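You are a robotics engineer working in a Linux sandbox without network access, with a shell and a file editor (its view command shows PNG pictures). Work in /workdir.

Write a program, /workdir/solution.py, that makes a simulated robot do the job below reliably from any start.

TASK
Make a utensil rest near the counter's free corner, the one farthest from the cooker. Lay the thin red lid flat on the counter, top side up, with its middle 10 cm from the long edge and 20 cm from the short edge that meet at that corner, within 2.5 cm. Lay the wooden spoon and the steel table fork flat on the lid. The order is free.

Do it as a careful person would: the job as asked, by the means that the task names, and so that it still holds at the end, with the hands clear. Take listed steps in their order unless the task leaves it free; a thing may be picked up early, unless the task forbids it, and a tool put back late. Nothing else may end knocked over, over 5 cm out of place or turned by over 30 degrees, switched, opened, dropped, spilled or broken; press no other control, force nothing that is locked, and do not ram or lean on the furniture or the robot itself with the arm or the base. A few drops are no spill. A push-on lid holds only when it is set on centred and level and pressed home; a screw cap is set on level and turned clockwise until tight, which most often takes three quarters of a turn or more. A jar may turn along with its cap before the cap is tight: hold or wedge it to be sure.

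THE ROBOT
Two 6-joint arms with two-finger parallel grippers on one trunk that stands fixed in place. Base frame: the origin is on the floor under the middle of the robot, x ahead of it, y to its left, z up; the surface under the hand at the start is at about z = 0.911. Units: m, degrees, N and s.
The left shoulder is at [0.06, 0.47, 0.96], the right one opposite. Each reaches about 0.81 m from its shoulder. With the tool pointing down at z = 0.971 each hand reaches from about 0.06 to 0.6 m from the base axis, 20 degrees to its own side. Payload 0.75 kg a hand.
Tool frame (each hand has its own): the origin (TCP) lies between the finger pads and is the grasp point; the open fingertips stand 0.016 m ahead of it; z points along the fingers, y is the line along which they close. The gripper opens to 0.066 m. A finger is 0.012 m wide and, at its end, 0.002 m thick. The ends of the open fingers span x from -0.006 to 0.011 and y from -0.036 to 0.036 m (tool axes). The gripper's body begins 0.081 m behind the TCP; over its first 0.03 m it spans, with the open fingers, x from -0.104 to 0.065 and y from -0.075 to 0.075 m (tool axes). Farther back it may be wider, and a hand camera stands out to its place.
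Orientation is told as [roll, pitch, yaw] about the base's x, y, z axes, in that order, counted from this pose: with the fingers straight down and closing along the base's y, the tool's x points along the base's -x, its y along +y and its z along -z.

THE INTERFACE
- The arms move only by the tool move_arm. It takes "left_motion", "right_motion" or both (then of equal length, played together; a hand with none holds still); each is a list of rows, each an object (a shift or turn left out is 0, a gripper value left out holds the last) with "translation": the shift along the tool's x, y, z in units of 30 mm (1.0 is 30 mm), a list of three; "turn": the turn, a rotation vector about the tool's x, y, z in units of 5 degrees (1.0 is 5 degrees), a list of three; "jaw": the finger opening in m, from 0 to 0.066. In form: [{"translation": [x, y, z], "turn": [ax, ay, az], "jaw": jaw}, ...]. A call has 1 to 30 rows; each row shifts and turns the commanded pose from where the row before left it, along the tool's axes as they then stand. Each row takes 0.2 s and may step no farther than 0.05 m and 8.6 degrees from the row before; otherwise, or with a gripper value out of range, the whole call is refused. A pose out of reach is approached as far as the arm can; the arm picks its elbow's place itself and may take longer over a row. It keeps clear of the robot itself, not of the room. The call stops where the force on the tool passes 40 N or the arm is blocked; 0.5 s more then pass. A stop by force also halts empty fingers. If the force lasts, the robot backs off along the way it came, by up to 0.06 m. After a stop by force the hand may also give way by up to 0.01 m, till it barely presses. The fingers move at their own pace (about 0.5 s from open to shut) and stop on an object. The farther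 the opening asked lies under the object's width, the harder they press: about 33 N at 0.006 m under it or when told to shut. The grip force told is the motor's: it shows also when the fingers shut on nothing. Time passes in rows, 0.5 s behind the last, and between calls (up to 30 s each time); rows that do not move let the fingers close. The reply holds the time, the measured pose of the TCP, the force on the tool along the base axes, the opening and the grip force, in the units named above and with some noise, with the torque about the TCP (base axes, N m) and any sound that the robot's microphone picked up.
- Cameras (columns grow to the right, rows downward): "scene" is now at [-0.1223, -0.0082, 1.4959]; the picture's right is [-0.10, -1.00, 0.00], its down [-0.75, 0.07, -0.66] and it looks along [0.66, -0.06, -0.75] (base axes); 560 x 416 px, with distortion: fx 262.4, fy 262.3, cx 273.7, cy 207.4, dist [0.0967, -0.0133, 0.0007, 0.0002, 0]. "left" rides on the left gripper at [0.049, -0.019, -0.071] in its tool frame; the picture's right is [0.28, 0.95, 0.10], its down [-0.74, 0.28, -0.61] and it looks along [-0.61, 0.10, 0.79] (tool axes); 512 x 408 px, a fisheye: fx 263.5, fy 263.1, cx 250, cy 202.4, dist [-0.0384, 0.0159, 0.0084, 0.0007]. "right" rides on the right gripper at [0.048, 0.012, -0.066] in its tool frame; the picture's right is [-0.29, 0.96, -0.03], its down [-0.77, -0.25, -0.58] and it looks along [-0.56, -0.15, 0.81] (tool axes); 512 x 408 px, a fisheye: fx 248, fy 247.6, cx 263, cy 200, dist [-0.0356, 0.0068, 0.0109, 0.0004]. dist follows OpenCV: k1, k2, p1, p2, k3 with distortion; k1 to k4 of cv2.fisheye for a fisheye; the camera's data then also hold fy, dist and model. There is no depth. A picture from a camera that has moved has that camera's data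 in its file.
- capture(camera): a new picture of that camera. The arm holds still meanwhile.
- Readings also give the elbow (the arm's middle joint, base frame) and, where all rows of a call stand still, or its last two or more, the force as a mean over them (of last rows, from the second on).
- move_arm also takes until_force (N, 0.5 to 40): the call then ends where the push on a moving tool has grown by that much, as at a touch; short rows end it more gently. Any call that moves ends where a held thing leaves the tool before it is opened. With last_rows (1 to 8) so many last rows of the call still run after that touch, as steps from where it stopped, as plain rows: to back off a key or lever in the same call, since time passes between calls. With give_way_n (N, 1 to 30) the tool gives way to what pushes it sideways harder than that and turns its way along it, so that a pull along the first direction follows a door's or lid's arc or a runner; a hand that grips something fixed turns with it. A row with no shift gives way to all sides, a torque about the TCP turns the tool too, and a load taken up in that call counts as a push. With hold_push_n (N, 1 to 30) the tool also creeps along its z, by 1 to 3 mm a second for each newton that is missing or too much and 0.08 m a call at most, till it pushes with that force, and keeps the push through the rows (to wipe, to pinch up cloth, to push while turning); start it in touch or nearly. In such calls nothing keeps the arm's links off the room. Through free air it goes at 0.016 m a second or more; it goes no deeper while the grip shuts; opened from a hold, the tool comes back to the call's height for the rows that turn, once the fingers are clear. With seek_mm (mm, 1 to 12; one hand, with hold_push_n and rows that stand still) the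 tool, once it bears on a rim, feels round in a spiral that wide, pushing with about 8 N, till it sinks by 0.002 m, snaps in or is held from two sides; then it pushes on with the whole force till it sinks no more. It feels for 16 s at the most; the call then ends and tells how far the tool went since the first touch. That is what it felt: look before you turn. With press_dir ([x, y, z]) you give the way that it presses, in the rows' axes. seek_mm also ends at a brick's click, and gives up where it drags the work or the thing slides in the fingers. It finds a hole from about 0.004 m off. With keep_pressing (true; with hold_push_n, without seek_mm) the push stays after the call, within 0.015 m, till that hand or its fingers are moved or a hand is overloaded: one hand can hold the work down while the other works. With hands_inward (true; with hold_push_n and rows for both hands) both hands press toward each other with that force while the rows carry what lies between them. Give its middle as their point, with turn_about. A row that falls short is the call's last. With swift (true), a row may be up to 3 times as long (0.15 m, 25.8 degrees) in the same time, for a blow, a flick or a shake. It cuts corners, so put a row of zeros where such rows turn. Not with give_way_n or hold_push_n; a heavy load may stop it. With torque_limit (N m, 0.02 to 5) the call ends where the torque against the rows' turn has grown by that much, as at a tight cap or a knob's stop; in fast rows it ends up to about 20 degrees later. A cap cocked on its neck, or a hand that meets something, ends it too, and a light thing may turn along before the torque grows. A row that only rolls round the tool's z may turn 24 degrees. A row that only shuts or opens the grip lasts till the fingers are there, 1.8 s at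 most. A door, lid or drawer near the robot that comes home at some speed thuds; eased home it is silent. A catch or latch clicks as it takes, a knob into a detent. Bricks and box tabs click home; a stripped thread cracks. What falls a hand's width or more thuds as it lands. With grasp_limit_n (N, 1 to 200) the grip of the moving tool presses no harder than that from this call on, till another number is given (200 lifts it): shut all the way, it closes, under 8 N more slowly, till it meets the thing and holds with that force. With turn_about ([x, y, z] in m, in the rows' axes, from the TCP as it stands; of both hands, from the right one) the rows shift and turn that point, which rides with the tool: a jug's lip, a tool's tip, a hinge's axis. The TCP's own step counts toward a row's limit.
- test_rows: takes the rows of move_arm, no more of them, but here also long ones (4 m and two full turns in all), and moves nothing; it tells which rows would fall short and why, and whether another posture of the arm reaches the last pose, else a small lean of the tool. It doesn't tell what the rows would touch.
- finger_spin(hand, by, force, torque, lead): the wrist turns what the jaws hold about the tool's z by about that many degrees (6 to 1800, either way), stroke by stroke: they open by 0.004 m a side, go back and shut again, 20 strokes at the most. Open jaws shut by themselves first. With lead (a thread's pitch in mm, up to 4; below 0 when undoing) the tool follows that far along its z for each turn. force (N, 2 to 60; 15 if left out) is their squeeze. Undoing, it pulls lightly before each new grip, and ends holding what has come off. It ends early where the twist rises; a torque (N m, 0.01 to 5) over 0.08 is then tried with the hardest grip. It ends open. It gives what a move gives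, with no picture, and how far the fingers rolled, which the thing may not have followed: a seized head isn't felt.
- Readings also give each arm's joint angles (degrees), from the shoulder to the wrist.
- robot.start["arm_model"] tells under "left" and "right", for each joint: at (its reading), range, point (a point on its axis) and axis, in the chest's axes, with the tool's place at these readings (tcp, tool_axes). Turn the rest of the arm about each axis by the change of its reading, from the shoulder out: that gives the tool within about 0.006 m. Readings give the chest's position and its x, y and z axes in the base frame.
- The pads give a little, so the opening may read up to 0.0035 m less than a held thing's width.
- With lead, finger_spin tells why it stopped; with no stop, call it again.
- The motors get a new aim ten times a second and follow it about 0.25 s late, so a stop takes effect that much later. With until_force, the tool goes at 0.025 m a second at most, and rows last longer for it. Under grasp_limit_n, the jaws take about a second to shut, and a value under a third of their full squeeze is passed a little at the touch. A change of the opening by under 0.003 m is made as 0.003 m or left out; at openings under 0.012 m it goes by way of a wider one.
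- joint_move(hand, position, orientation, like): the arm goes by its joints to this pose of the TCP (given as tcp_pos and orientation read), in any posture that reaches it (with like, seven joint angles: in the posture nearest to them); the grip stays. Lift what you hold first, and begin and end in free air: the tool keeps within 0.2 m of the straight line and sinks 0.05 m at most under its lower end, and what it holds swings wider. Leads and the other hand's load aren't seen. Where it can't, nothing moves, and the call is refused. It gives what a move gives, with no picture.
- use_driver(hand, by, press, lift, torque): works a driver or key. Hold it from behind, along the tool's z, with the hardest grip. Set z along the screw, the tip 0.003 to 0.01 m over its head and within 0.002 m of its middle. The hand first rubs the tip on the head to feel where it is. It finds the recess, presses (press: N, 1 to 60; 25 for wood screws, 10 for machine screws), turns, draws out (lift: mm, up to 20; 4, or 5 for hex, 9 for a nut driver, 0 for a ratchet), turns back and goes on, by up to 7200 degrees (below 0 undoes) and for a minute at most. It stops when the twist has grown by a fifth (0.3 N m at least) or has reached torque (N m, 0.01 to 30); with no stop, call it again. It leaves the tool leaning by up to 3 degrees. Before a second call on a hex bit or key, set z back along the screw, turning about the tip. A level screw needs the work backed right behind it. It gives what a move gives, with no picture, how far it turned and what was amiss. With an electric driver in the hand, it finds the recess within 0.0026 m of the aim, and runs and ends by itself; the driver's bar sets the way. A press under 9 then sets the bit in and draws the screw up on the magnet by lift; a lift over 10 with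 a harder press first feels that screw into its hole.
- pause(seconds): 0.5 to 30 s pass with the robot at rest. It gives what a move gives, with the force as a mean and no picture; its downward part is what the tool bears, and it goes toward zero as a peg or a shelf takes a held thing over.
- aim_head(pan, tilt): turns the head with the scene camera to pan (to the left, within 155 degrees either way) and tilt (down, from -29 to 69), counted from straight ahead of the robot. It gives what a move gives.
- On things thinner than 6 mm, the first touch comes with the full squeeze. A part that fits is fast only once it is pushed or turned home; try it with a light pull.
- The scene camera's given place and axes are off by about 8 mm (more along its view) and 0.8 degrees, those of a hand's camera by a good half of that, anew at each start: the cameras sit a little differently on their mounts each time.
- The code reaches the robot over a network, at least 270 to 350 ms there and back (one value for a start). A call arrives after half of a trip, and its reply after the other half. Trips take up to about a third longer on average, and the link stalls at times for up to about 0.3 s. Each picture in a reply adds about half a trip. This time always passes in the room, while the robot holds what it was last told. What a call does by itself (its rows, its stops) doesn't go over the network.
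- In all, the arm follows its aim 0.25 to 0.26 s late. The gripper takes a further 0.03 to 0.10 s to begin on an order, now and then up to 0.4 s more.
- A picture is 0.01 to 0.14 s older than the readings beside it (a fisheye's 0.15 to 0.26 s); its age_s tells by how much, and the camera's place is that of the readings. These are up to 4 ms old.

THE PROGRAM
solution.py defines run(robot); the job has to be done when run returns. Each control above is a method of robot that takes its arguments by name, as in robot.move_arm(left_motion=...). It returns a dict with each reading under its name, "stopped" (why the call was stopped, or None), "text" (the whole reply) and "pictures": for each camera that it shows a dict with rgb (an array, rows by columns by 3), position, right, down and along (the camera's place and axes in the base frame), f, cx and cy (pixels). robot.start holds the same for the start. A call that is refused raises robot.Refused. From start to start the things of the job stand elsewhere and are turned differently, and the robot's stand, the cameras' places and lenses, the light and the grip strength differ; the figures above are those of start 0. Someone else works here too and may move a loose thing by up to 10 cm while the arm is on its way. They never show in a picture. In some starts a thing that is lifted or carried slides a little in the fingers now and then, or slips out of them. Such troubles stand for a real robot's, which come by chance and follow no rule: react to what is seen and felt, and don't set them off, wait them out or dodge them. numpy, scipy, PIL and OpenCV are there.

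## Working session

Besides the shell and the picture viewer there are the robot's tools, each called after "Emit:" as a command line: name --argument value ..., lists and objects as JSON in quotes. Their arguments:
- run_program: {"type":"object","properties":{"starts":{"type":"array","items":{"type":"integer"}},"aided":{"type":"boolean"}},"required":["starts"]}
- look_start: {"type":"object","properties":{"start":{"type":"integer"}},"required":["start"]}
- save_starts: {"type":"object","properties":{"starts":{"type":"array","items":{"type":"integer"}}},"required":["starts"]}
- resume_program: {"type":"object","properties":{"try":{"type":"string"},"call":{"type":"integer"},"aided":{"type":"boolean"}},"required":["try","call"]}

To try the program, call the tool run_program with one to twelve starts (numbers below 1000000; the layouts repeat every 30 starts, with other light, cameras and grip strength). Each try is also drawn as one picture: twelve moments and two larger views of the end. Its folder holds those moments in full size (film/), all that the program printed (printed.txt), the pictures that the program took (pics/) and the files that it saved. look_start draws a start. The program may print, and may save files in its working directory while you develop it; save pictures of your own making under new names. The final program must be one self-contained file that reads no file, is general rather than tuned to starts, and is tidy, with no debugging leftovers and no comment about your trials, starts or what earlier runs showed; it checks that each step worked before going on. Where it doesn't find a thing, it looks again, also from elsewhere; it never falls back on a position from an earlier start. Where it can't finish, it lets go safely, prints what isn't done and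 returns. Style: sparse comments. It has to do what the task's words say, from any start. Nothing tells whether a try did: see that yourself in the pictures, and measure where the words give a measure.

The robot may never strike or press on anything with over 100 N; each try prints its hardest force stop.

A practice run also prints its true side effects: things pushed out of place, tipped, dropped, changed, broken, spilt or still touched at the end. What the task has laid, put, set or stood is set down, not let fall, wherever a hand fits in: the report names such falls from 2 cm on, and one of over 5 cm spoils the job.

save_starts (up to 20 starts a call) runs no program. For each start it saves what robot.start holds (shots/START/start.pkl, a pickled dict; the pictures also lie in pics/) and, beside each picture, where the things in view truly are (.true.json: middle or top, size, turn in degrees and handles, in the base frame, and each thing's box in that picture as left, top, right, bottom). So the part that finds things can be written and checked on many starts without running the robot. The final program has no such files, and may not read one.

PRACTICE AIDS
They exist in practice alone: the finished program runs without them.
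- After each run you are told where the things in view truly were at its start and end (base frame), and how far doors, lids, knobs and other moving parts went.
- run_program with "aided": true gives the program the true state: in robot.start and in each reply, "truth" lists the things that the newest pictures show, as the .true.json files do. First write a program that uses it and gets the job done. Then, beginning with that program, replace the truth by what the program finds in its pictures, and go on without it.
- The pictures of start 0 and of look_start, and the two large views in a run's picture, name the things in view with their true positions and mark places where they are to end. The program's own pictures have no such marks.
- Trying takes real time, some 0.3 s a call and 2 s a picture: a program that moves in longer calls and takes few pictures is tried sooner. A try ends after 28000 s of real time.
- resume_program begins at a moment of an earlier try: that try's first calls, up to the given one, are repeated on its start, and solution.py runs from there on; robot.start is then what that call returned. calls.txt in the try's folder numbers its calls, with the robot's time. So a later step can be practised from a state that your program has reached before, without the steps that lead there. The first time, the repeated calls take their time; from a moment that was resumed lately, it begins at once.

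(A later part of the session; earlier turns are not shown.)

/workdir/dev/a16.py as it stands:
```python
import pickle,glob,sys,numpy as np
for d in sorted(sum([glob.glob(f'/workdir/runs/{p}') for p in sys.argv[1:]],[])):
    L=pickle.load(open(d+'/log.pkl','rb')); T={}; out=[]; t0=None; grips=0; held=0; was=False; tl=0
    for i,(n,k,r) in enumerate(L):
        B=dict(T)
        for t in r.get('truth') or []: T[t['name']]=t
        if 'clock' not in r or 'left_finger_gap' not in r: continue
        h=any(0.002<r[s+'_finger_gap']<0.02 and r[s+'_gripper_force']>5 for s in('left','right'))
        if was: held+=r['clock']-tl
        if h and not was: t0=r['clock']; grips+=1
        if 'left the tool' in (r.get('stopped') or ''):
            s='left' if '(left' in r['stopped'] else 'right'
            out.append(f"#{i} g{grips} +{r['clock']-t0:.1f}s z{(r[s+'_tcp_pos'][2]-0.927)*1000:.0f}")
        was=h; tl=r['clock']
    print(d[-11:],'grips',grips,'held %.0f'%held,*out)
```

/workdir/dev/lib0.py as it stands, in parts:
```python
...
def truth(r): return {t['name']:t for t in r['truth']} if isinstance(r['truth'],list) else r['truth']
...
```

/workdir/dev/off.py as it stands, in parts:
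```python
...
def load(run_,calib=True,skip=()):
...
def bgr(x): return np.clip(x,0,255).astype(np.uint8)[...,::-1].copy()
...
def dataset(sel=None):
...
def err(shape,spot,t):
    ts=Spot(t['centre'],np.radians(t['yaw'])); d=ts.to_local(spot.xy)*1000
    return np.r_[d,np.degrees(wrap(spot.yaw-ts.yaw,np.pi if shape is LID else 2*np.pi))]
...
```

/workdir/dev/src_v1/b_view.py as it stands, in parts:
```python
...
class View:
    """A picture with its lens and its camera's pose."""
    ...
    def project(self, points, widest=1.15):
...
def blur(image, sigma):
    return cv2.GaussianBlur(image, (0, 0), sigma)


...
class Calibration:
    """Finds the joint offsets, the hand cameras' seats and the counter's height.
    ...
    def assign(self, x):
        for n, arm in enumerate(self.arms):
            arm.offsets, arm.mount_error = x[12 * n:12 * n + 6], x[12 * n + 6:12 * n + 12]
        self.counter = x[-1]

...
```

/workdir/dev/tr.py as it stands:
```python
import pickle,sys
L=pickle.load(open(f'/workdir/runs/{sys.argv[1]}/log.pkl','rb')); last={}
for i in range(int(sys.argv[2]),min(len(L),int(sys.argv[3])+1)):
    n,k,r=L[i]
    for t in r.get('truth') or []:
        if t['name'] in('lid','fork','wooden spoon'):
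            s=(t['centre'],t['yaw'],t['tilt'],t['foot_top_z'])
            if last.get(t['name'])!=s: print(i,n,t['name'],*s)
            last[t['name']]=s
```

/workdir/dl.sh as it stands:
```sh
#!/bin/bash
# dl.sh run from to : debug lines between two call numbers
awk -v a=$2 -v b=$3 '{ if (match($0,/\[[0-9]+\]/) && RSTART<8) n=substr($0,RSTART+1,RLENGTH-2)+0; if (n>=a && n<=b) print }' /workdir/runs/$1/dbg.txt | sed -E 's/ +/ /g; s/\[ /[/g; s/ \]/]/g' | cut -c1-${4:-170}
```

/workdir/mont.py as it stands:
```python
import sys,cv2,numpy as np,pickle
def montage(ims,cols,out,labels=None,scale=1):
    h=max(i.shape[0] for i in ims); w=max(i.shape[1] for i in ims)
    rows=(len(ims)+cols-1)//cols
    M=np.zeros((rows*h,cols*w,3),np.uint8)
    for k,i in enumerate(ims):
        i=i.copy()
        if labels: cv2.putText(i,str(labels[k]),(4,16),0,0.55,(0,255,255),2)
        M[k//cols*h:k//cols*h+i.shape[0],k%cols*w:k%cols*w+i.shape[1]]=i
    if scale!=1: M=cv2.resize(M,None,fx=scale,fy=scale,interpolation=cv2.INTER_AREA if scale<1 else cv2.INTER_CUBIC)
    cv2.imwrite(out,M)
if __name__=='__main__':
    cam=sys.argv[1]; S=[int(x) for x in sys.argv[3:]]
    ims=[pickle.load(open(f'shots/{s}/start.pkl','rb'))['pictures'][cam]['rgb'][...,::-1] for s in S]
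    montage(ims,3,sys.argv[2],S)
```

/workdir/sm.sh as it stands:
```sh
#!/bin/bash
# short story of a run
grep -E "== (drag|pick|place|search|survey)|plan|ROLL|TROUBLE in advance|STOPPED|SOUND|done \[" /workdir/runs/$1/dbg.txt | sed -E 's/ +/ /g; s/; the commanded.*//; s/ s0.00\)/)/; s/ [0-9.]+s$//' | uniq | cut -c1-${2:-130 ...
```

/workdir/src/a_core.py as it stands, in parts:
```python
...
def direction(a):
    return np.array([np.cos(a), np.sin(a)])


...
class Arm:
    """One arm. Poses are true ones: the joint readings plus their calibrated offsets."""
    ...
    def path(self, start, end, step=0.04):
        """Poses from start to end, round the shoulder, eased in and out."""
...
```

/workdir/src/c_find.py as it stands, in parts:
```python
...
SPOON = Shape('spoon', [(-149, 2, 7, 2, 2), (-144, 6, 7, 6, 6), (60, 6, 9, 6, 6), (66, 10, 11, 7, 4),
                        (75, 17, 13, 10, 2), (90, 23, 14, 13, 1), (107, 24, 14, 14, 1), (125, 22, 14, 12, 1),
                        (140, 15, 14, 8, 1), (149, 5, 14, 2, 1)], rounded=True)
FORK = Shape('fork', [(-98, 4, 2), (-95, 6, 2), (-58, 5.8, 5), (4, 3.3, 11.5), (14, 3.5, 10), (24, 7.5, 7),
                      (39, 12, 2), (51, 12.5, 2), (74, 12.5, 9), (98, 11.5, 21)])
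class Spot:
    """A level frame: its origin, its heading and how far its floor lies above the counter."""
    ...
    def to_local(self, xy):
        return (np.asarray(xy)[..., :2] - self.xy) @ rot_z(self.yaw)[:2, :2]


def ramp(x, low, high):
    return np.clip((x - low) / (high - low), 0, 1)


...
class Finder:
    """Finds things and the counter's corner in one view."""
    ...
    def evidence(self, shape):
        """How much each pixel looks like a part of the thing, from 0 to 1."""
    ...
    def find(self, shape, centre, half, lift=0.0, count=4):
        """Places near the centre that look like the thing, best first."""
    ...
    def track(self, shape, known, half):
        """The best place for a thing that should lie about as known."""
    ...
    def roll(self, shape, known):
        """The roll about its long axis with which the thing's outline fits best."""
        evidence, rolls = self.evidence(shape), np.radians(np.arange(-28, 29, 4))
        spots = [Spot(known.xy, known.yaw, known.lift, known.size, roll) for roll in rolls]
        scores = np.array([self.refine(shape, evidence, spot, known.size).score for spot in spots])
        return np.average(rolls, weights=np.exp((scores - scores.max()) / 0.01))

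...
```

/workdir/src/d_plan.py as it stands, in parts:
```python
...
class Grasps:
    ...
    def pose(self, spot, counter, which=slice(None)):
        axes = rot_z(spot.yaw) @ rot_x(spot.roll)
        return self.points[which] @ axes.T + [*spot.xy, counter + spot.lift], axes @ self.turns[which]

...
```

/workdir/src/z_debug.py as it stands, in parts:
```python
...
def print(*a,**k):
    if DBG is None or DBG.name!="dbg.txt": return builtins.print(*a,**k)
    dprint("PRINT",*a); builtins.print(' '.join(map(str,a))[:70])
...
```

View /workdir/v/a.png

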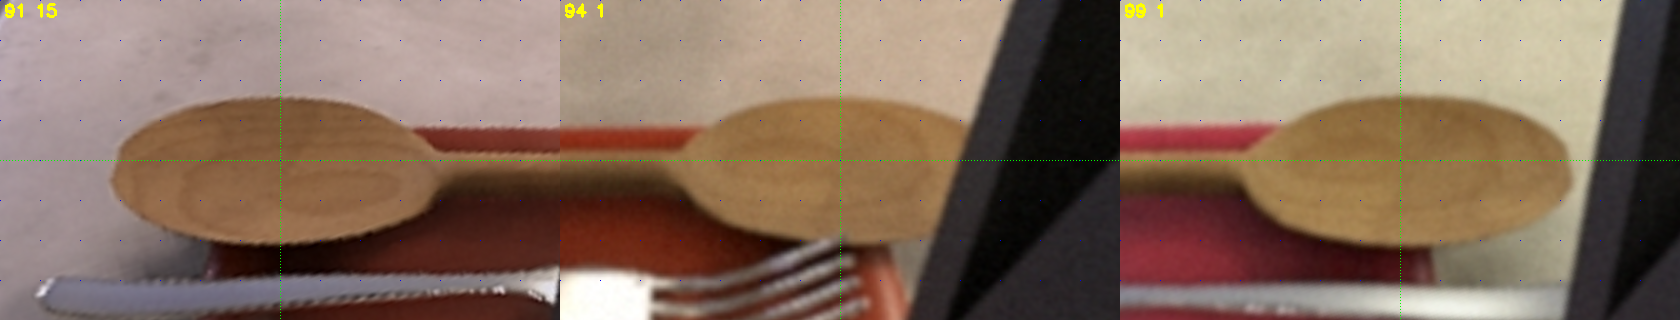

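```bash
cd /workdir && cat > /tmp/q.py <<'E'
exec(open('/workdir/dev/off.py').read())
for n,arms,cal,V,T in dataset():
    out=[]
    for v in V:
        if not v.arm or 'wooden spoon' not in v.seen: continue
        t=v.truth['wooden spoon']; K=Spot(t['centre'],np.radians(t['yaw'])); e=v.pose()[0]; le=np.r_[K.to_local(e)-[0.107,0],e[2]-cal.counter-0.012]
        ang=np.degrees(np.arctan2(le[1],le[2]))
        if abs(ang)<28 or np.linalg.norm(le)>0.4: continue
        F=Finder(v,cal.counter); s=F.track(SPOON,K,0.03)
        if s.score<0.55: continue
        out.append(f'a{ang:.0f} d{np.linalg.norm(le):.2f}: {np.degrees(F.roll(SPOON,s)):.0f}')
    print(n,T['wooden spoon']['size'],T['fork']['size'],T['lid']['size'],' | '.join(out),flush=True)
E
python3 /tmp/q.py
```

```text
61 [0.299, 0.048, 0.016] [0.186, 0.024, 0.021] [0.17, 0.098, 0.017] a-32 d0.27: 16 | a54 d0.32: 6
62 [0.299, 0.048, 0.016] [0.205, 0.026, 0.023] [0.17, 0.098, 0.017] 
63 [0.299, 0.048, 0.016] [0.183, 0.024, 0.023] [0.17, 0.098, 0.017] 
64 [0.299, 0.048, 0.016] [0.184, 0.024, 0.021] [0.17, 0.098, 0.017] a-56 d0.40: 0 | a-45 d0.30: 3 | a-32 d0.39: 7 | a-39 d0.35: 7
66 [0.299, 0.048, 0.016] [0.181, 0.023, 0.021] [0.17, 0.098, 0.017] a41 d0.26: 3 | a30 d0.23: -0
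67 [0.299, 0.048, 0.016] [0.21, 0.027, 0.022] [0.17, 0.098, 0.017] a-39 d0.26: 9 | a-35 d0.26: 5 | a37 d0.26: 15 | a50 d0.29: 10 | a49 d0.33: 9
68 [0.299, 0.048, 0.016] [0.197, 0.025, 0.022] [0.17, 0.098, 0.017] a-59 d0.35: 9
69 [0.299, 0.048, 0.016] [0.185, 0.024, 0.023] [0.17, 0.098, 0.017] 
70 [0.299, 0.048, 0.016] [0.194, 0.025, 0.021] [0.17, 0.098, 0.017] 
71 [0.299, 0.048, 0.016] [0.21, 0.027, 0.021] [0.17, 0.098, 0.017] a37 d0.26: 13 | a39 d0.24: 9 | a41 d0.30: 6
72 [0.299, 0.048, 0.016] [0.199, 0.025, 0.021] [0.17, 0.098, 0.017] a-41 d0.34: 10
73 [0.299, 0.048, 0.016] [0.199, 0.026, 0.021] [0.17, 0.098, 0.017] a-46 d0.36: 9
74 [0.299, 0.048, 0.016] [0.182, 0.023, 0.022] [0.17, 0.098, 0.017] 
75 [0.299, 0.048, 0.016] [0.189, 0.024, 0.022] [0.17, 0.098, 0.017] a36 d0.37: 4 | a-46 d0.33: 11
76 [0.299, 0.048, 0.016] [0.201, 0.026, 0.023] [0.17, 0.098, 0.017] a-32 d0.33: 8
77 [0.299, 0.048, 0.016] [0.209, 0.027, 0.023] [0.17, 0.098, 0.017] 
79 [0.299, 0.048, 0.016] [0.197, 0.025, 0.023] [0.17, 0.098, 0.017] 
80 [0.299, 0.048, 0.016] [0.208, 0.027, 0.02] [0.17, 0.098, 0.017] a-35 d0.32: -5 | a39 d0.25: 12 | a35 d0.23: 8
81 [0.299, 0.048, 0.016] [0.208, 0.027, 0.023] [0.17, 0.098, 0.017] a53 d0.33: 10 | a45 d0.27: 4
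84 [0.299, 0.048, 0.016] [0.207, 0.027, 0.022] [0.17, 0.098, 0.017] a37 d0.24: 10
85 [0.299, 0.048, 0.016] [0.204, 0.026, 0.021] [0.17, 0.098, 0.017] a-41 d0.28: 12
87 [0.299, 0.048, 0.016] [0.194, 0.025, 0.02] [0.17, 0.098, 0.017] a-47 d0.31: 8
88 [0.299, 0.048, 0.016] [0.209, 0.027, 0.022] [0.17, 0.098, 0.017] 
```

```bash
cd /workdir && cat dev/v4.py; ./sm.sh 023_start98 | head -60; grep "find fork" runs/023_start98/dbg.txt | grep "l0.025" | sed -E 's/ +/ /g' | cut -c1-140 | head -12
```

```text
exec(open('/workdir/dev/off.py').read())
# usage: v4.py shape run:i,i ...   picture and evidence
ims=[];lab=[]; sh={s.name:s for s in THINGS}[sys.argv[1]]
for a in sys.argv[2:]:
    run_,ii=a.split(':'); arms,cal,V=load(run_,False); L=pickle.load(open(f'/workdir/runs/{run_}/log.pkl','rb'))
    for i in map(int,ii.split(',')):
        v=[v for v in V if v.i==i][0]; cal.assign(L[i][1]['cal']); f=Finder(v,cal.counter)
        ims+=[bgr(v.rgb)[:300],bgr(np.dstack([f.evidence(sh)*255]*2+[f.hidden*160]))[:300]]; lab+=[f'{run_}:{i}','']
montage(ims,4 if len(ims)>6 else 2,'/workdir/v/a.png',lab)
[0] == search lid
[0] == survey
[8] == search spoon
[8] == search fork
 plan lid [] 1 lay lid:r 1.4 [-23 24°] -> (0.420,0.055,90° l0.0)
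 done [] lid at [0.6288 0.085 ]
 plan lid [] 1 lay lid:r 1.1 [-23 24°] -> (0.420,0.064,91° l0.0)
 plan lid [] 1 lay lid:r 1.0 [-23 24°] -> (0.420,0.064,91° l0.0)
[41] == pick right lid 
[48] == place right lid 
 done [] lid at [0.2084 0.1096]
 plan lid [] 1 lay lid:l 0.6 [0 0°] -> (0.419,0.068,91° l0.0)
 done [] lid at [0.2062 0.1146]
 plan lid [] 1 lay lid:l 0.0 [0 0°] -> (0.411,0.067,90° l0.0)
[62] == pick left lid 
[71] == place left lid 
 done ['lid'] lid at [0.1967 0.1055]
 plan fork [] 1 lay fork:l 2.4 [-55 36°] -> (0.396,0.092,-89° l0.025)
 plan fork [] 1 lay fork:l 2.3 [-55 36°] -> (0.396,0.092,-89° l0.025)
[80] == pick left fork 
[87] == place left fork 
 done ['lid'] lid at [0.193 0.1051] fork [20. 19.] -180°
 plan fork [] 1 lay fork:l 0.0 [-20 0°] -> (0.396,0.095,-89° l0.025)
 TROUBLE in advance the fork is not where it was
[100] == search fork
[100] == survey
 TROUBLE in advance the fork was not found
[137] == search fork
[137] == survey
 TROUBLE in advance the fork was not found
[174] == search fork
[174] == survey
 TROUBLE in advance the fork was not found
[211] == search fork
[211] == survey
 plan fork [] 1 lay fork:l 0.0 [-20 0°] -> (0.396,0.095,-89° l0.025)
[233] == pick left fork 
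[240] == place left fork 
 done ['lid'] lid at [0.1924 0.1076] fork [ 2. 20.] -178°
 plan fork [] 1 lay fork:l 0.0 [-20 0°] -> (0.398,0.096,-89° l0.025)
[248] == pick left fork 
[254] == place left fork 
 done ['lid'] lid at [0.1924 0.1072] fork [42. 19.] 179°
 plan fork [] 1 lay fork:l 0.0 [-20 0°] -> (0.397,0.095,-88° l0.025)
[262] == pick left fork 
[268] == place left fork 
 done ['lid'] lid at [0.1929 0.1043] fork [22. 17.] 179°
 plan fork [] 1 lay fork:l 0.0 [-20 0°] -> (0.395,0.095,-87° l0.025)
 TROUBLE in advance the fork is not where it was
 plan spoon [] 1 drag spoon:r 6.8 [-120] -> (0.535,-0.197,-51° l0.0)
 plan spoon [] 1 drag spoon:r 6.2 [-120] -> (0.532,-0.194,-51° l0.0)
[285] == drag right spoon 
 plan spoon [] 1 drag spoon:r 4.6 [107] -> (0.502,-0.191,-51° l0.0)
 TROUBLE in advance the spoon is not where it was
[295] == search spoon
[295] == survey
 plan spoon [] 1 none -> (0.434,0.040,93° l0.0275)
 plan spoon [] 2 none -> (0.434,0.040,93° l0.0275)
 TROUBLE in advance no way was found to move the spoon
 plan spoon [] 1 none -> (0.434,0.040,93° l0.0275)
 [96] find fork half 0.12 (0.397,0.087,-89° l0.025 s0.29) seen 1.00 size 0.94 next [0.26, 0.11] err [0. 2.] 1° tilt 1 z [0.927, 0.952]
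 [98] find fork half 0.14 (0.397,0.087,-90° l0.025 s0.17) seen 1.00 size 0.92 next [0.12, 0.12] err [0. 2.] 0° tilt 1 z [0.927, 0.952]
 [100] find fork half 0.14 (0.396,0.089,-88° l0.025 s0.18) seen 1.00 size 0.92 next [0.12, 0.11] err [-2. 1.] 2° tilt 1 z [0.927, 0.952]
 [107] find fork half 0.16 (0.397,0.084,-90° l0.025 s0.13) seen 0.94 size 0.90 next [0.13, 0.12] err [3. 2.] 0° tilt 1 z [0.927, 0.952]
 [115] find fork half 0.16 (0.618,-0.232,-47° l0.025 s0.17) seen 0.31 size 1.00 next [0.12, 0.12] err [319. 223.] 43° tilt 1 z [0.927, 0.952
 [122] find fork half 0.16 (0.396,0.110,-90° l0.025 s0.16) seen 1.00 size 0.88 next [0.16, 0.14] err [-23. 1.] 0° tilt 1 z [0.927, 0.952]
 [129] find fork half 0.16 (0.397,0.093,-89° l0.025 s0.29) seen 1.00 size 0.90 next [0.09, 0.08] err [-6. 2.] 1° tilt 1 z [0.927, 0.952]
 [144] find fork half 0.16 (0.397,0.084,-90° l0.025 s0.12) seen 0.94 size 0.93 next [0.12, 0.12] err [3. 2.] 0° tilt 1 z [0.927, 0.952]
 [152] find fork half 0.16 (0.738,-0.212,90° l0.025 s0.12) seen 0.90 size 1.12 next [0.12, 0.12] err [299. 343.] 180° tilt 1 z [0.927, 0.952
 [159] find fork half 0.16 (0.569,0.253,-178° l0.025 s0.15) seen 0.65 size 0.92 next [0.14, 0.14] err [-166. 174.] -88° tilt 1 z [0.927, 0.9
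 [166] find fork half 0.16 (0.563,-0.100,132° l0.025 s0.10) seen 0.89 size 0.93 next [0.09, 0.08] err [187. 168.] -138° tilt 1 z [0.927, 0.9
 [181] find fork half 0.16 (0.397,0.086,-90° l0.025 s0.13) seen 0.95 size 0.93 next [0.12, 0.12] err [1. 2.] 0° tilt 1 z [0.927, 0.952]
```

```bash
cd /workdir && cat > dev/forkset.py <<'E'
exec(open('/workdir/dev/off.py').read())
# collects hand views with the fork on the lid (and some on the counter) into one pickle
out=[]
for d in sorted(sum([glob.glob(f'/workdir/runs/{p}') for p in sys.argv[1:]],[])):
    run_=os.path.basename(d)
    if not os.path.exists(d+'/log.pkl'): continue
    L=pickle.load(open(d+'/log.pkl','rb')); T={}; got={True:[],False:[]}; st={k:v for k,v in L[0][2].items()}
    st['pictures']={c:{k:v for k,v in p.items() if k!='rgb'} for c,p in st['pictures'].items()}
    arms,cal,V=load(run_,False); M={a:[] for a in arms}
    for v in V:
        k=L[v.i][1]
        if not v.arm or v.last[v.cam+'_finger_gap']<0.05 or not (k.get('finds') or 'cal' in k): continue
        x=k['finds'][-1][6] if k.get('finds') else k['cal']; cal.assign(x); M[v.arm].append(Finder(v,cal.counter).hidden)
        if 'fork' not in v.seen or not k.get('finds'): continue
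        t=v.truth['fork']; on=t['foot_top_z'][0]-cal.counter>0.014
        if np.linalg.norm(v.pose()[0][:2]-t['centre'][:2])>0.22 or t['tilt']>30 or v.pose()[0][2]<1.1: continue
        got[on].append(dict(run=run_,i=v.i,start=st,pic=v.lens,cam=v.cam,x=x,t=t,on=on,lid=v.truth['lid'],hidden=np.packbits(np.mean(M[v.arm],0)>0.7)))
    for on,G in got.items(): out+=G[::max(len(G)//(5 if on else 2),1)]
pickle.dump(out,open('/workdir/dev/forks.pkl','wb')); print(len(out),sum(o['on'] for o in out))
E
cat >> dev/off.py <<'E'
def forks():
    for o in pickle.load(open('/workdir/dev/forks.pkl','rb')):
        class R_: start=dict(o['start'],pictures=o['start']['pictures'])
        arms=[Arm(R_,s) for s in('left','right')]; cal=Calibration(arms); cal.assign(o['x'])
        F=Finder(View(o['pic'],arms[o['cam']=='right']),cal.counter); F.hidden=np.unpackbits(o['hidden'])[:F.hidden.size].reshape(F.hidden.shape)>0
        yield o,F
E
python3 dev/forkset.py '014_*' '015_start68' '017_*' '022_*' '023_*'
cat > dev/v6.py <<'E'
exec(open('/workdir/dev/off.py').read())
ims=[];lab=[];seen=collections.Counter()
for o,F in forks():
    if not o['on']: continue
    seen[o['run']]+=1
    if seen[o['run']]>2: continue
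    t=o['t']; s=F.track(FORK,Spot(t['centre'],np.radians(t['yaw']),0.025,t['size'][0]/0.196),0.03)
    y=s.yaw; c=np.r_[s.xy,F.counter+0.03]; nu,nv,res=380,90,0.00062
    P=c+(np.arange(nv)-nv/2)[:,None,None]*res*np.r_[direction(y-np.pi/2),0]+(np.arange(nu)-nu/2)[None,:,None]*res*np.r_[direction(y),0]
    ims.append(np.vstack([bgr(cv2.remap(x.astype(np.float32),*F.view.project(P),cv2.INTER_LINEAR)) for x in(F.view.rgb,np.dstack([F.evidence(FORK)*255]*3))])); lab.append(f"{o['run'][9:]}:{o['i']}")
montage(ims,4,'/workdir/v/a.png',lab)
E
python3 dev/v6.py
```

```text
101 59
```

View /workdir/v/a.png

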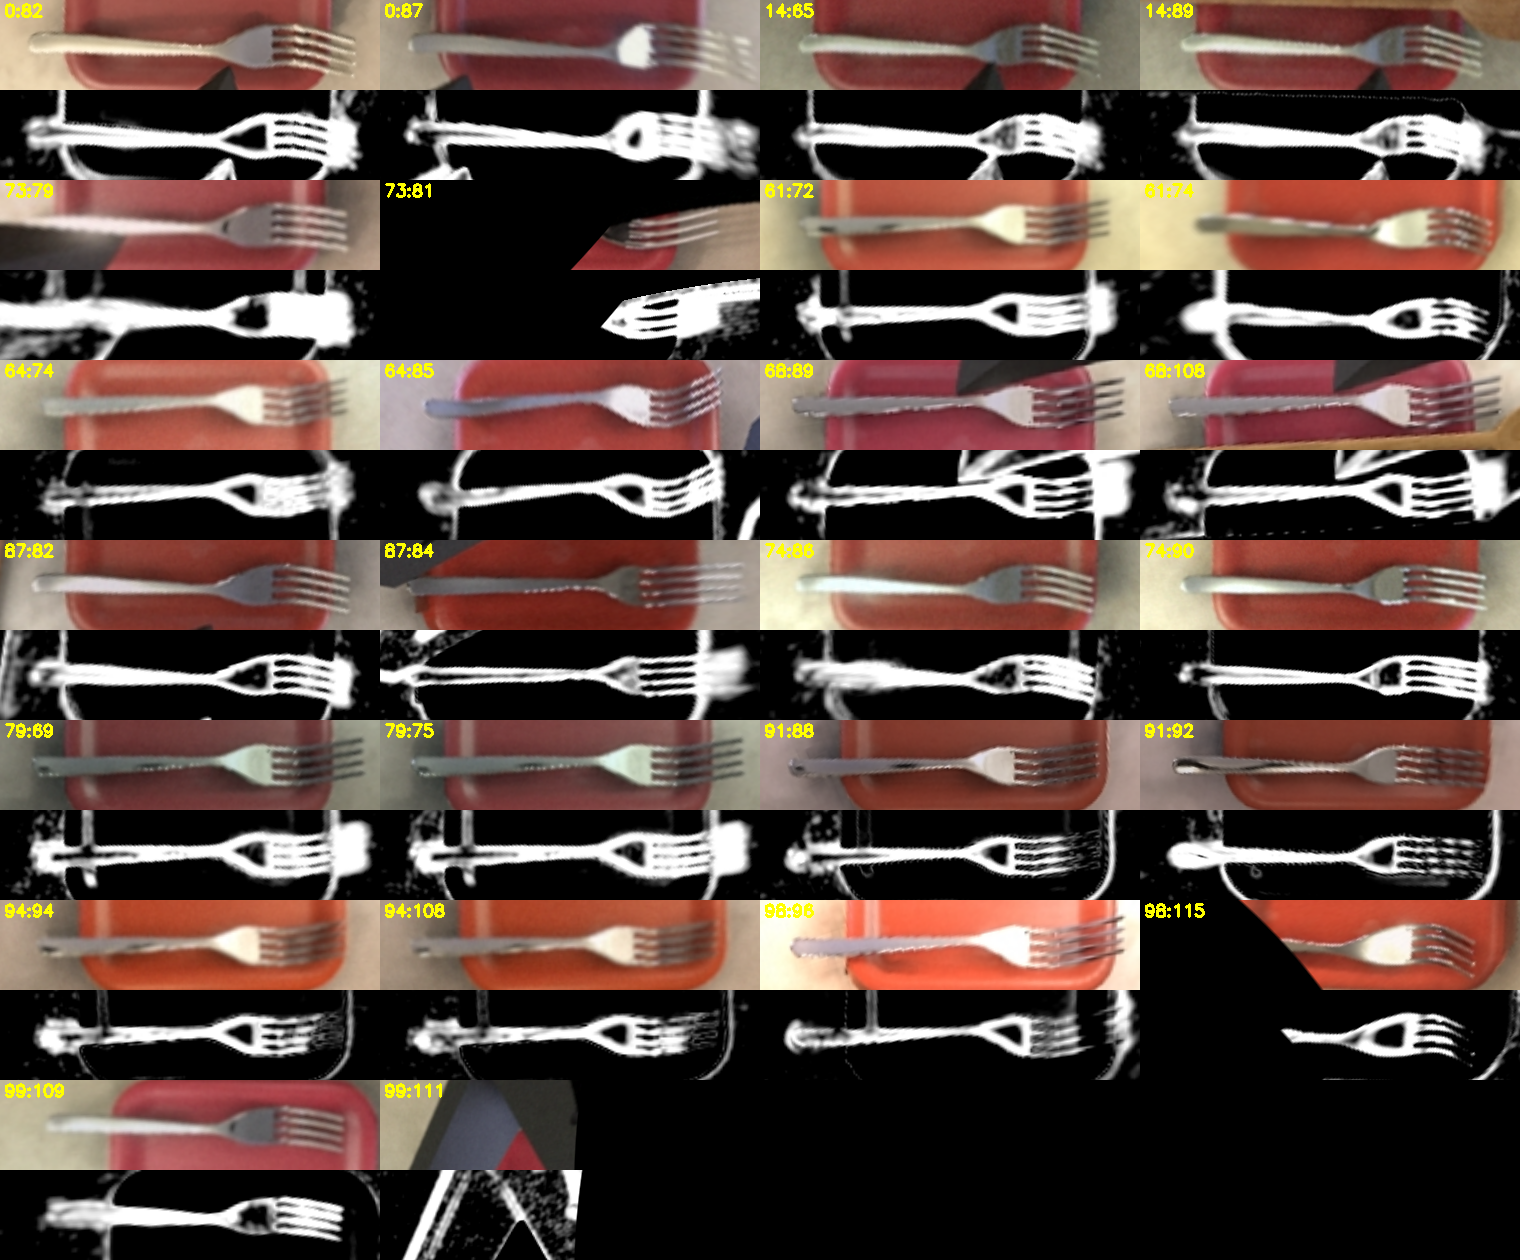

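```bash
cd /workdir && cat > dev/b3.py <<'E'
exec(open('/workdir/dev/off.py').read())
np.set_printoptions(precision=2,suppress=True,linewidth=170)
def ev(self,shape,V):
    relative = self.log - self.bare
    red, yellow = relative[..., 0] - relative[..., 1], relative[..., 1] - relative[..., 2]
    redness=red - 0.5 * np.maximum(yellow, 0)
    lid = ramp(redness, 0.2, 0.4)
    warmth = np.maximum(red + yellow, 0) * (1 - lid)
    warmth -= cv2.morphologyEx(blur(warmth, 1.5), cv2.MORPH_OPEN, np.ones((101, 101), np.uint8))
    wood = ramp(warmth, 0.06, 0.3) * ramp(red, 0.02, 0.1) * ramp(yellow, -0.02, 0.06)
    detail = blur(np.abs((blur(self.log, 0.6) - blur(self.log, 1.5)).mean(2)), 1.0)
    grain = np.median(detail[(self.log - self.bare).min(2) > -0.4])
    detail = ramp(np.log(detail / (grain + 0.001) + 1e-3), 0.3, 2.3)
    K=lambda n: np.ones((n,n),np.uint8)
    solid=cv2.morphologyEx(wood,cv2.MORPH_OPEN,K(5))
    if V==0: return detail*(1-np.maximum(lid,wood))
    if V==1: return detail*(1-solid)
    if V==2: return detail*(1-solid)*(1-0.5*lid)
    paler=cv2.morphologyEx(red,cv2.MORPH_BLACKHAT,K(9))
    if V==3: return detail*(1-solid)*np.maximum(1-lid,ramp(paler,0.03,0.15))
    if V==4: return detail*(1-solid)*np.maximum(1-lid,ramp(blur(paler,1.5),0.04,0.12))
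    if V==5: return np.maximum(detail*(1-lid),ramp(blur(cv2.morphologyEx(np.maximum(red,0.1),cv2.MORPH_BLACKHAT,K(41)),1.0),0.08,0.3)*(0.3+0.7*detail))*(1-solid)
D=list(forks())
for V in map(int,sys.argv[1:]):
    if V>=0: Finder.evidence=lambda s,sh: ev(s,sh,V)
    R=[]
    for o,F in D:
        t=o['t']; f=F.find(FORK,np.array(t['centre'][:2]),0.12,0.025*o['on']); E=[err(FORK,s,t) for s in f]
        ok=[abs(e[0])<35 and abs(e[1])<22 and abs(e[2])<8 for e in E]
        g=[(s.score,e[0],s.size/(t['size'][0]/0.196)) for s,e,k in zip(f,E,ok) if k]
        R.append((o['on'],*(g[0] if g else (0,0,1)),max([s.score for s,k in zip(f,ok) if not k],default=0)))
        if len(sys.argv)==2 and (R[-1][1]<0.4 or R[-1][4]>0.28): print(o['run'],o['i'],np.array(R[-1]))
    R=np.array(R)
    for on in(1,0):
        S=R[R[:,0]==on]; print(V,on,'true',np.percentile(S[:,1],[5,10,20,30,50]),'false',np.percentile(S[:,4],[50,90,97,100]),'along',np.percentile(abs(S[:,2]),[50,90]),'size',np.percentile(S[:,3],[10,50,90]))
E
(python3 dev/b3.py 0 1 2 > /tmp/o1 & python3 dev/b3.py 3 4 5 > /tmp/o2; wait; cat /tmp/o1 /tmp/o2)
```

```text
0 1 true [0.   0.   0.09 0.28 0.61] false [0.14 0.26 0.39 0.46] along [ 2.   10.18] size [0.89 0.94 1.  ]
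0 0 true [0.43 0.44 0.52 0.54 0.63] false [0.16 0.24 0.27 0.3 ] along [ 2.12 10.13] size [0.98 0.99 1.  ]
1 1 true [0.   0.07 0.34 0.4  0.48] false [0.14 0.23 0.38 0.44] along [2.03 9.02] size [0.98 1.01 1.07]
1 0 true [0.43 0.44 0.52 0.54 0.64] false [0.16 0.24 0.29 0.3 ] along [ 2.12 10.13] size [0.98 0.99 1.01]
2 1 true [0.   0.   0.45 0.52 0.57] false [0.14 0.22 0.39 0.46] along [2.18 8.37] size [0.94 0.99 1.01]
2 0 true [0.43 0.44 0.52 0.54 0.64] false [0.16 0.24 0.29 0.3 ] along [ 2.12 10.13] size [0.98 0.99 1.01]
3 1 true [0.   0.   0.5  0.62 0.72] false [0.14 0.23 0.39 0.46] along [3.97 8.99] size [0.88 0.94 1.  ]
3 0 true [0.43 0.44 0.52 0.54 0.64] false [0.16 0.24 0.29 0.3 ] along [ 2.12 10.13] size [0.98 0.99 1.01]
4 1 true [0.   0.   0.53 0.64 0.75] false [0.14 0.23 0.39 0.46] along [3.89 8.99] size [0.89 0.94 1.  ]
4 0 true [0.43 0.44 0.52 0.54 0.64] false [0.16 0.24 0.29 0.3 ] along [ 2.12 10.13] size [0.98 0.99 1.01]
5 1 true [0.   0.   0.53 0.63 0.72] false [0.14 0.22 0.38 0.46] along [2.14 8.09] size [0.92 0.97 1.01]
5 0 true [0.43 0.44 0.52 0.54 0.64] false [0.16 0.24 0.29 0.3 ] along [ 2.12 10.13] size [0.98 0.99 1.01]
```

```bash
cd /workdir && (python3 dev/b3.py 2 > /tmp/o1 & python3 dev/b3.py 5 > /tmp/o2; wait; cat /tmp/o1 /tmp/o2)
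```

```text
014_start0 114 [1.   0.54 1.35 0.9  0.38]
014_start73 81 [1.   0.   0.   1.   0.15]
017_start64 87 [1.   0.   0.   1.   0.09]
017_start64 98 [1.   0.58 3.84 0.94 0.44]
017_start64 100 [1.   0.   0.   1.   0.09]
017_start64 182 [ 1.    0.58 -2.21  0.99  0.46]
017_start68 89 [1.   0.5  0.19 0.92 0.3 ]
017_start68 108 [  1.     0.51 -11.07   0.99   0.36]
023_start91 72 [0.   0.72 0.6  1.   0.29]
023_start94 62 [ 0.    0.24 -0.6   0.99  0.18]
023_start98 115 [1.   0.   0.   1.   0.13]
023_start98 152 [1.   0.   0.   1.   0.12]
023_start99 111 [1.   0.   0.   1.   0.14]
023_start99 119 [1.   0.   0.   1.   0.13]
023_start99 127 [1.   0.   0.   1.   0.14]
023_start99 146 [1.   0.   0.   1.   0.12]
023_start99 154 [1.   0.   0.   1.   0.13]
023_start99 17 [  0.     0.64 -10.35   1.     0.3 ]
2 1 true [0.   0.   0.45 0.52 0.57] false [0.14 0.22 0.39 0.46] along [2.18 8.37] size [0.94 0.99 1.01]
2 0 true [0.43 0.44 0.52 0.54 0.64] false [0.16 0.24 0.29 0.3 ] along [ 2.12 10.13] size [0.98 0.99 1.01]
014_start73 81 [1.   0.   0.   1.   0.11]
017_start64 87 [1.   0.   0.   1.   0.09]
017_start64 98 [1.   0.8  3.79 0.94 0.45]
017_start64 100 [1.   0.   0.   1.   0.09]
017_start64 182 [1.   0.76 4.79 0.94 0.46]
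017_start68 89 [1.   0.58 4.05 0.88 0.3 ]
017_start68 108 [1.   0.61 1.9  0.88 0.36]
023_start91 72 [0.   0.72 0.6  1.   0.3 ]
023_start94 62 [ 0.    0.25 -0.64  1.    0.18]
023_start99 111 [1.   0.   0.   1.   0.14]
023_start99 119 [1.   0.   0.   1.   0.13]
023_start99 127 [ 1.    0.4  -5.01  0.94  0.15]
023_start99 146 [1.   0.   0.   1.   0.12]
023_start99 154 [1.   0.   0.   1.   0.13]
023_start99 17 [  0.     0.64 -10.35   1.     0.3 ]
5 1 true [0.   0.   0.53 0.63 0.72] false [0.14 0.22 0.38 0.46] along [2.14 8.09] size [0.92 0.97 1.01]
5 0 true [0.43 0.44 0.52 0.54 0.64] false [0.16 0.24 0.29 0.3 ] along [ 2.12 10.13] size [0.98 0.99 1.01]
```

```bash
cd /workdir && ./dl.sh 023_start98 283 299 | grep -v "cal \|plan\|TROUBLE\|PRINT\|advance"; python3 dev/tr.py 023_start98 270 299 | grep spoon; ./sm.sh 023_start105; python3 dev/tr.py 023_start105 0 150 | grep -v fork
```

```text
[283] trace t=870 right [0.3647 -0.2829 1.1184] err [-1. -3.1 -1.6] [0.1 0.1 0.2] F [7.7, 3.5, 1.3] gap 0.0659 slack 18
[284] trace t=876 right [0.5436 -0.1527 1.0548] err [-0.8 -1.9 -2.8] [0. 0.4 -0.1] F [-18.0, -11.1, -6.8] gap 0.0659 slack 12
 [285] find spoon half 0.14 (0.620,-0.112,-51° l0.0 s0.85) seen 1.00 size 0.99 next [0.39, 0.2] err [-5. 13.] 1° tilt 0 z [0.904, 0.92]
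[285] == drag right spoon 
[286] trace t=883 right [0.5432 -0.0241 0.969] err [0.5 -2.2 -2.8] [0. 0.3 -0.1] F [-17.8, -16.1, -1.7] gap 0.0 slack 19
[287] trace t=885 right [0.5421 -0.0222 0.9453] err [-0.6 -0.2 -1.5] [0.2 0. 0.1] F [3.7, 2.4, 6.7] gap 0.0 slack 22
[288] trace t=886 right [0.5411 -0.0231 0.9351] err [-1.6 -1.1 -0.7] [0.1 0.1 0.2] F [1.1, 1.4, 5.7] gap 0.0 slack 23
[289] press t=889 right [0.5417 -0.0217 0.9222] err [-1. 0.3 -13.7] [0.6 -0.4 0.3] F [5.5, 4.9, 12.5] gap 0.0 slack 20
[290] press t=892 right [0.4598 -0.1009 0.9221] err [-81.9 -79.2 -0.] [-0.1 0.1 0.4] F [16.6, 14.8, 4.3] gap 0.0 slack 6
[291] anchor t=893 right [0.4593 -0.1018 0.9497] err [-0.6 -0.9 -2.4] [-0.1 0.2 -0.] F [-0.7, -1.3, -10.2] gap 0.0 slack 10
[291] == locate right spoon
[292] trace t=899 right [0.5 -0.1884 1.0704] err [-0.7 -2.1 0.4] [-0.2 -0.1 -0.] F [-19.2, -10.5, -10.2] gap 0.0659 slack 12
 [293] find spoon half 0.14 (0.600,-0.019,-56° l0.0 s0.26) seen 0.15 size 0.93 next [0.2, 0.2] err [-19. -3.] -5° tilt 13 z [0.899, 0.926]
[294] trace t=903 right [0.478 -0.1898 1.1145] err [-0.9 -0.3 -0.] [0.1 0. 0.1] F [5.4, 2.8, -4.7] gap 0.0659 slack 16
 [295] find spoon half 0.14 (0.620,-0.039,-44° l0.0 s0.32) seen 0.29 size 0.90 next [0.2, 0.2] err [9. 0.] 7° tilt 13 z [0.899, 0.926]
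[295] == search spoon
[295] == survey
[296] trace t=907 right [0.3933 -0.2455 1.1211] err [0.9 2. 1.1] [0.1 -0.4 0.2] F [17.1, 11.0, 9.1] gap 0.0659 slack 15
[297] trace t=912 right [0.0494 -0.8422 1.1494] err [0.5 7.5 9.4] [-1. 0.2 0.1] F [1.3, 10.2, -5.9] gap 0.0659 slack 12
 corner (0.325,0.260,-90° l0.0 s0.66)
 [299] find spoon half (0.28, 0.46) (0.644,-0.043,-50° l0.0 s0.73) seen 1.00 size 0.90 next [0.4, 0.29] err [27. 16.] 1° tilt 13 z [0.899, 0.926]
 [299] find spoon half (0.28, 0.46) (0.608,-0.040,-50° l0.0275 s0.74) seen 1.00 size 0.88 next [0.24, 0.19] err [2. -10.] 1° tilt 13 z [0.899, 0.926]
 [299] track lid half 0.04 (0.429,0.064,93° l0.0 s0.89) seen 1.00 size 1.02 next [] err [3. 16.] 1° tilt 0 z [0.914, 0.931]
 [299] track spoon half 0.04 (0.644,-0.043,-50° l0.0 s0.73) seen 1.00 size 0.90 next [] err [27. 16.] 1° tilt 13 z [0.899, 0.926]
270 capture wooden spoon [0.613, -0.124, 0.912] -52.0 0 [0.904, 0.92]
286 move_arm wooden spoon [0.614, -0.032, 0.912] -51.0 13 [0.899, 0.926]
[0] == search lid
[0] == survey
[8] == search spoon
[8] == search fork
 plan lid [] 1 shift lid:r 9.2 [25 42°] -> (0.565,-0.010,-180° l0.0)
 plan lid [] 2 shift lid:r 3.8 [-2 12°] -> (0.390,-0.010,90° l0.0)
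 plan spoon ['keep_free'] 1 drag spoon:l 6.2 [-120] -> (0.498,0.002,-8° l0.0)
 plan lid [] 1 shift lid:r 6.8 [0 0°] -> (0.390,-0.170,90° l0.0)
 plan lid [] 1 shift lid:r 8.5 [25 42°] -> (0.565,-0.010,-180° l0.0)
[30] == pick right lid 
[37] == place right lid 
[38] STOPPED stopped in row 11 (right hand): the held thing left the tool
 TROUBLE in advance the right arm stopped: stopped in row 11 (right hand): the held thing left the tool
 plan lid [] 1 lay lid:l 3.5 [45 42°] -> (0.420,0.210,90° l0.0)
 done [] lid at [0.4689 0.2278]
 plan lid [] 1 lay lid:l 2.9 [45 42°] -> (0.425,0.215,88° l0.0)
 plan lid [] 1 drag lid:r 7.4 [0] -> (0.409,-0.086,159° l0.0)
 plan lid [] 1 drag lid:r 6.2 [0] -> (0.449,-0.097,161° l0.0)
[53] == drag right lid 
 plan lid [] 1 lay lid:l 3.6 [25 42°] -> (0.425,0.215,88° l0.0)
 plan lid [] 1 lay lid:l 2.8 [25 42°] -> (0.425,0.215,88° l0.0)
[64] == pick left lid 
[72] == place left lid 
[73] STOPPED stopped in row 6 (left hand): the held thing left the tool
 TROUBLE in advance the left arm stopped: stopped in row 6 (left hand): the held thing left the tool
 plan lid [] 1 lay lid:l 1.4 [24 30°] -> (0.425,0.215,88° l0.0)
 done [] lid at [0.4442 0.155 ]
 plan lid [] 1 lay lid:l 1.4 [24 30°] -> (0.424,0.213,88° l0.0)
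 plan lid [] 1 lay lid:l 1.9 [25 36°] -> (0.424,0.213,88° l0.0)
[80] == pick left lid 
 TROUBLE in advance the fingers missed the lid
 plan lid [] 1 lay lid:l 2.5 [25 42°] -> (0.424,0.213,88° l0.0)
 done [] lid at [0.4903 0.1869]
 plan lid [] 1 lay lid:l 2.5 [25 42°] -> (0.424,0.215,88° l0.0)
 plan lid [] 1 lay lid:l 2.1 [25 36°] -> (0.424,0.215,-92° l0.0)
[93] == pick left lid 
 TROUBLE in advance the fingers missed the lid
 plan lid [] 1 lay lid:l 2.0 [25 36°] -> (0.424,0.215,-92° l0.0)
 done [] lid at [0.4681 0.1659]
 plan lid [] 1 lay lid:l 2.0 [25 36°] -> (0.424,0.213,-92° l0.0)
 plan lid [] 1 lay lid:l 2.1 [25 36°] -> (0.424,0.213,-92° l0.0)
[107] == pick left lid 
[114] STOPPED stopped in row 2 (left hand): the held thing left the tool
 TROUBLE in advance the left arm stopped: stopped in row 2 (left hand): the held thing left the tool
 plan lid [] 1 lay lid:l 2.1 [25 36°] -> (0.424,0.213,-92° l0.0)
 done [] lid at [0.4682 0.168 ]
 plan lid [] 1 lay lid:l 2.1 [25 36°] -> (0.424,0.213,-92° l0.0)
 plan lid [] 1 lay lid:l 3.0 [25 42°] -> (0.424,0.213,88° l0.0)
[121] == pick left lid 
 TROUBLE in advance the fingers missed the lid
 plan lid [] 1 lay lid:l 3.2 [45 42°] -> (0.424,0.213,88° l0.0)
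 done [] lid at [0.4872 0.1729]
 plan lid [] 1 lay lid:l 3.2 [45 42°] -> (0.424,0.213,88° l0.0)
 plan lid [] 1 lay lid:l 3.4 [45 42°] -> (0.424,0.213,88° l0.0)
[134] == pick left lid 
 TROUBLE in advance the lid has moved
 plan lid [] 1 lay lid:l 3.4 [45 42°] -> (0.424,0.213,88° l0.0)
 done [] lid at [0.4863 0.1724]
 plan lid [] 1 lay lid:l 3.4 [45 42°] -> (0.424,0.213,88° l0.0)
[142] == pick left lid 
 TROUBLE in advance the lid has moved
0 start lid [0.413, -0.25, 0.926] -46.0 0 [0.917, 0.934]
0 start wooden spoon [0.558, -0.092, 0.915] -8.0 0 [0.907, 0.923]
36 move_arm lid [0.414, -0.25, 0.926] -46.0 1 [0.917, 0.935]
37 joint_move lid [0.414, -0.249, 0.943] -45.0 1 [0.934, 0.953]
38 move_arm lid [0.509, -0.102, 0.932] -17.0 4 [0.916, 0.947]
38 move_arm wooden spoon [0.558, -0.09, 0.915] -8.0 13 [0.902, 0.928]
56 move_arm lid [0.51, -0.101, 0.932] -17.0 4 [0.916, 0.947]
56 move_arm wooden spoon [0.558, -0.089, 0.915] -8.0 18 [0.9, 0.931]
57 move_arm lid [0.51, -0.1, 0.932] -17.0 4 [0.916, 0.948]
58 move_arm lid [0.458, -0.094, 0.927] -18.0 2 [0.916, 0.937]
58 move_arm wooden spoon [0.558, -0.09, 0.915] -8.0 13 [0.902, 0.928]
59 joint_move lid [0.456, -0.095, 0.927] -18.0 2 [0.916, 0.937]
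69 move_arm lid [0.456, -0.094, 0.927] -18.0 1 [0.917, 0.937]
70 move_arm lid [0.457, -0.096, 0.927] -19.0 1 [0.917, 0.937]
70 move_arm wooden spoon [0.558, -0.092, 0.915] -8.0 0 [0.907, 0.923]
71 move_arm lid [0.458, -0.096, 0.928] -20.0 2 [0.917, 0.939]
71 move_arm wooden spoon [0.558, -0.092, 0.915] -8.0 1 [0.907, 0.923]
72 joint_move lid [0.458, -0.095, 0.941] -20.0 2 [0.93, 0.952]
72 joint_move wooden spoon [0.558, -0.092, 0.915] -8.0 0 [0.907, 0.923]
73 move_arm lid [0.469, -0.06, 0.932] -25.0 4 [0.917, 0.947]
73 move_arm wooden spoon [0.558, -0.091, 0.915] -8.0 0 [0.907, 0.923]
84 move_arm lid [0.47, -0.06, 0.933] -25.0 5 [0.916, 0.95]
84 move_arm wooden spoon [0.558, -0.093, 0.915] -8.0 6 [0.905, 0.926]
85 move_arm lid [0.471, -0.061, 0.933] -25.0 7 [0.915, 0.952]
85 move_arm wooden spoon [0.558, -0.093, 0.915] -8.0 4 [0.906, 0.925]
86 move_arm lid [0.484, -0.041, 0.931] -13.0 14 [0.911, 0.951]
86 move_arm wooden spoon [0.559, -0.091, 0.915] -8.0 7 [0.904, 0.926]
87 move_arm lid [0.481, -0.048, 0.932] -13.0 16 [0.911, 0.953]
87 move_arm wooden spoon [0.558, -0.094, 0.915] -8.0 0 [0.907, 0.923]
89 move_arm lid [0.481, -0.048, 0.932] -13.0 15 [0.911, 0.953]
99 move_arm lid [0.482, -0.049, 0.932] -13.0 15 [0.911, 0.953]
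99 move_arm wooden spoon [0.559, -0.095, 0.915] -7.0 0 [0.907, 0.923]
100 move_arm lid [0.483, -0.039, 0.934] -11.0 23 [0.907, 0.961]
101 move_arm lid [0.482, -0.045, 0.934] -12.0 23 [0.907, 0.961]
103 move_arm lid [0.481, -0.049, 0.931] -12.0 15 [0.911, 0.952]
113 move_arm lid [0.483, -0.05, 0.931] -11.0 15 [0.911, 0.952]
113 move_arm wooden spoon [0.559, -0.096, 0.915] -7.0 0 [0.907, 0.923]
114 move_arm lid [0.484, -0.048, 0.934] -11.0 23 [0.907, 0.961]
115 move_arm lid [0.482, -0.058, 0.934] -9.0 22 [0.907, 0.96]
116 joint_move lid [0.483, -0.059, 0.934] -9.0 22 [0.908, 0.96]
117 move_arm lid [0.48, -0.067, 0.932] -8.0 4 [0.917, 0.947]
125 move_arm lid [0.481, -0.067, 0.932] -9.0 6 [0.915, 0.95]
125 move_arm wooden spoon [0.559, -0.097, 0.915] -7.0 4 [0.906, 0.925]
126 move_arm lid [0.482, -0.067, 0.933] -7.0 18 [0.909, 0.956]
126 move_arm wooden spoon [0.56, -0.098, 0.915] -6.0 0 [0.907, 0.923]
127 move_arm lid [0.483, -0.059, 0.934] -6.0 23 [0.907, 0.961]
128 move_arm lid [0.482, -0.067, 0.934] -4.0 23 [0.907, 0.961]
130 move_arm lid [0.481, -0.066, 0.932] -3.0 16 [0.911, 0.953]
```

```bash
cd /workdir && ./sm.sh 023_start94 | grep -v "TROUBLE\|search\|survey" | tail -42;  ./sm.sh 023_start99 | grep -B4 -A3 STOPPED; python3 dev/a16.py '023_start9*'
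```

```text
[71] == place left fork 
[72] STOPPED stopped in row 1 (left hand): the held thing left the tool
 plan fork [] 1 lay fork:l 0.0 [-20 0°] -> (0.369,0.158,-87° l0.025)
 done ['lid'] lid at [0.1992 0.107 ]
 plan fork [] 1 lay fork:l 0.0 [-20 0°] -> (0.369,0.158,-87° l0.025)
[79] == pick left fork 
[86] == place left fork 
 done ['lid'] lid at [0.1982 0.107 ] fork [21. 19.] 180°
 plan fork [] 1 lay fork:l 0.0 [-20 0°] -> (0.369,0.159,-87° l0.025)
[96] == pick left fork 
[102] == place left fork 
[103] STOPPED stopped in row 1 (left hand): the held thing left the tool
 plan fork [] 1 lay fork:l 0.0 [-20 0°] -> (0.369,0.159,-87° l0.025)
 done ['lid'] lid at [0.1981 0.1065] fork [13. 19.] 179°
 plan fork [] 1 lay fork:l 0.0 [-20 0°] -> (0.368,0.159,-87° l0.025)
[110] == pick left fork 
[116] == place left fork 
 done ['lid'] lid at [0.1981 0.1065] fork [22. 19.] -180°
 plan fork [] 1 lay fork:l 0.0 [-20 0°] -> (0.369,0.159,-87° l0.025)
[126] == pick left fork 
[133] == place left fork 
 done ['lid'] lid at [0.1981 0.1064] fork [22. 19.] 180°
 plan fork [] 1 lay fork:l 0.0 [-20 0°] -> (0.368,0.159,-87° l0.025)
[143] == pick left fork 
[149] == place left fork 
 done ['lid', 'fork'] lid at [0.1981 0.106 ] fork [21. 21.] -180°
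 plan spoon [] 1 drag spoon:r 7.9 [107] -> (0.452,0.041,-120° l0.0)
 plan spoon [] 1 shift spoon:r 7.1 [45 42°] -> (0.398,-0.084,-57° l0.0)
[168] == pick right spoon 
[176] == place right spoon 
 plan spoon [] 1 lay spoon:l 2.5 [-24 30°] -> (0.408,0.174,-87° l0.0275)
 plan spoon [] 1 lay spoon:l 1.8 [-4 30°] -> (0.408,0.174,-87° l0.0275)
[187] == pick left spoon 
[194] == place left spoon 
[195] STOPPED stopped in row 1 (left hand): the held thing left the tool
 plan spoon [] 1 lay spoon:l 1.7 [-4 30°] -> (0.408,0.174,-87° l0.0275)
 done ['lid', 'fork'] lid at [0.1976 0.1056] fork [22. 20.] -180°
 plan spoon [] 1 lay spoon:l 1.7 [-4 30°] -> (0.406,0.173,-87° l0.0275)
[202] == pick left spoon 
[209] == place left spoon 
 [219] ROLL 5.9 err [-0. -7.] -0° tilt 1 z [0.935, 0.952]
 done ['lid', 'fork', 'spoon'] lid at [0.1974 0.1051] fork [21. 20.] -180° spoon [ 34. -18.] 179°
 done [] lid at [0.4558 0.0892]
 plan lid [] 1 lay lid:l 0.6 [22 18°] -> (0.430,0.236,89° l0.0)
[47] == pick left lid 
[54] == place left lid 
[55] STOPPED stopped in row 1 (left hand): the held thing left the tool
 TROUBLE in advance the left arm stopped: stopped in row 1 (left hand): the held thing left the tool
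 plan lid [] 1 lay lid:l 0.6 [22 18°] -> (0.430,0.236,89° l0.0)
 done [] lid at [0.4622 0.0891]
023_start91 grips 5 held 65
023_start94 grips 11 held 90 #55 g2 +4.1s z43 #72 g3 +2.5s z20 #103 g5 +2.4s z43 #195 g10 +2.4s z23
023_start98 grips 6 held 69
023_start99 grips 5 held 49 #55 g2 +2.2s z42
```

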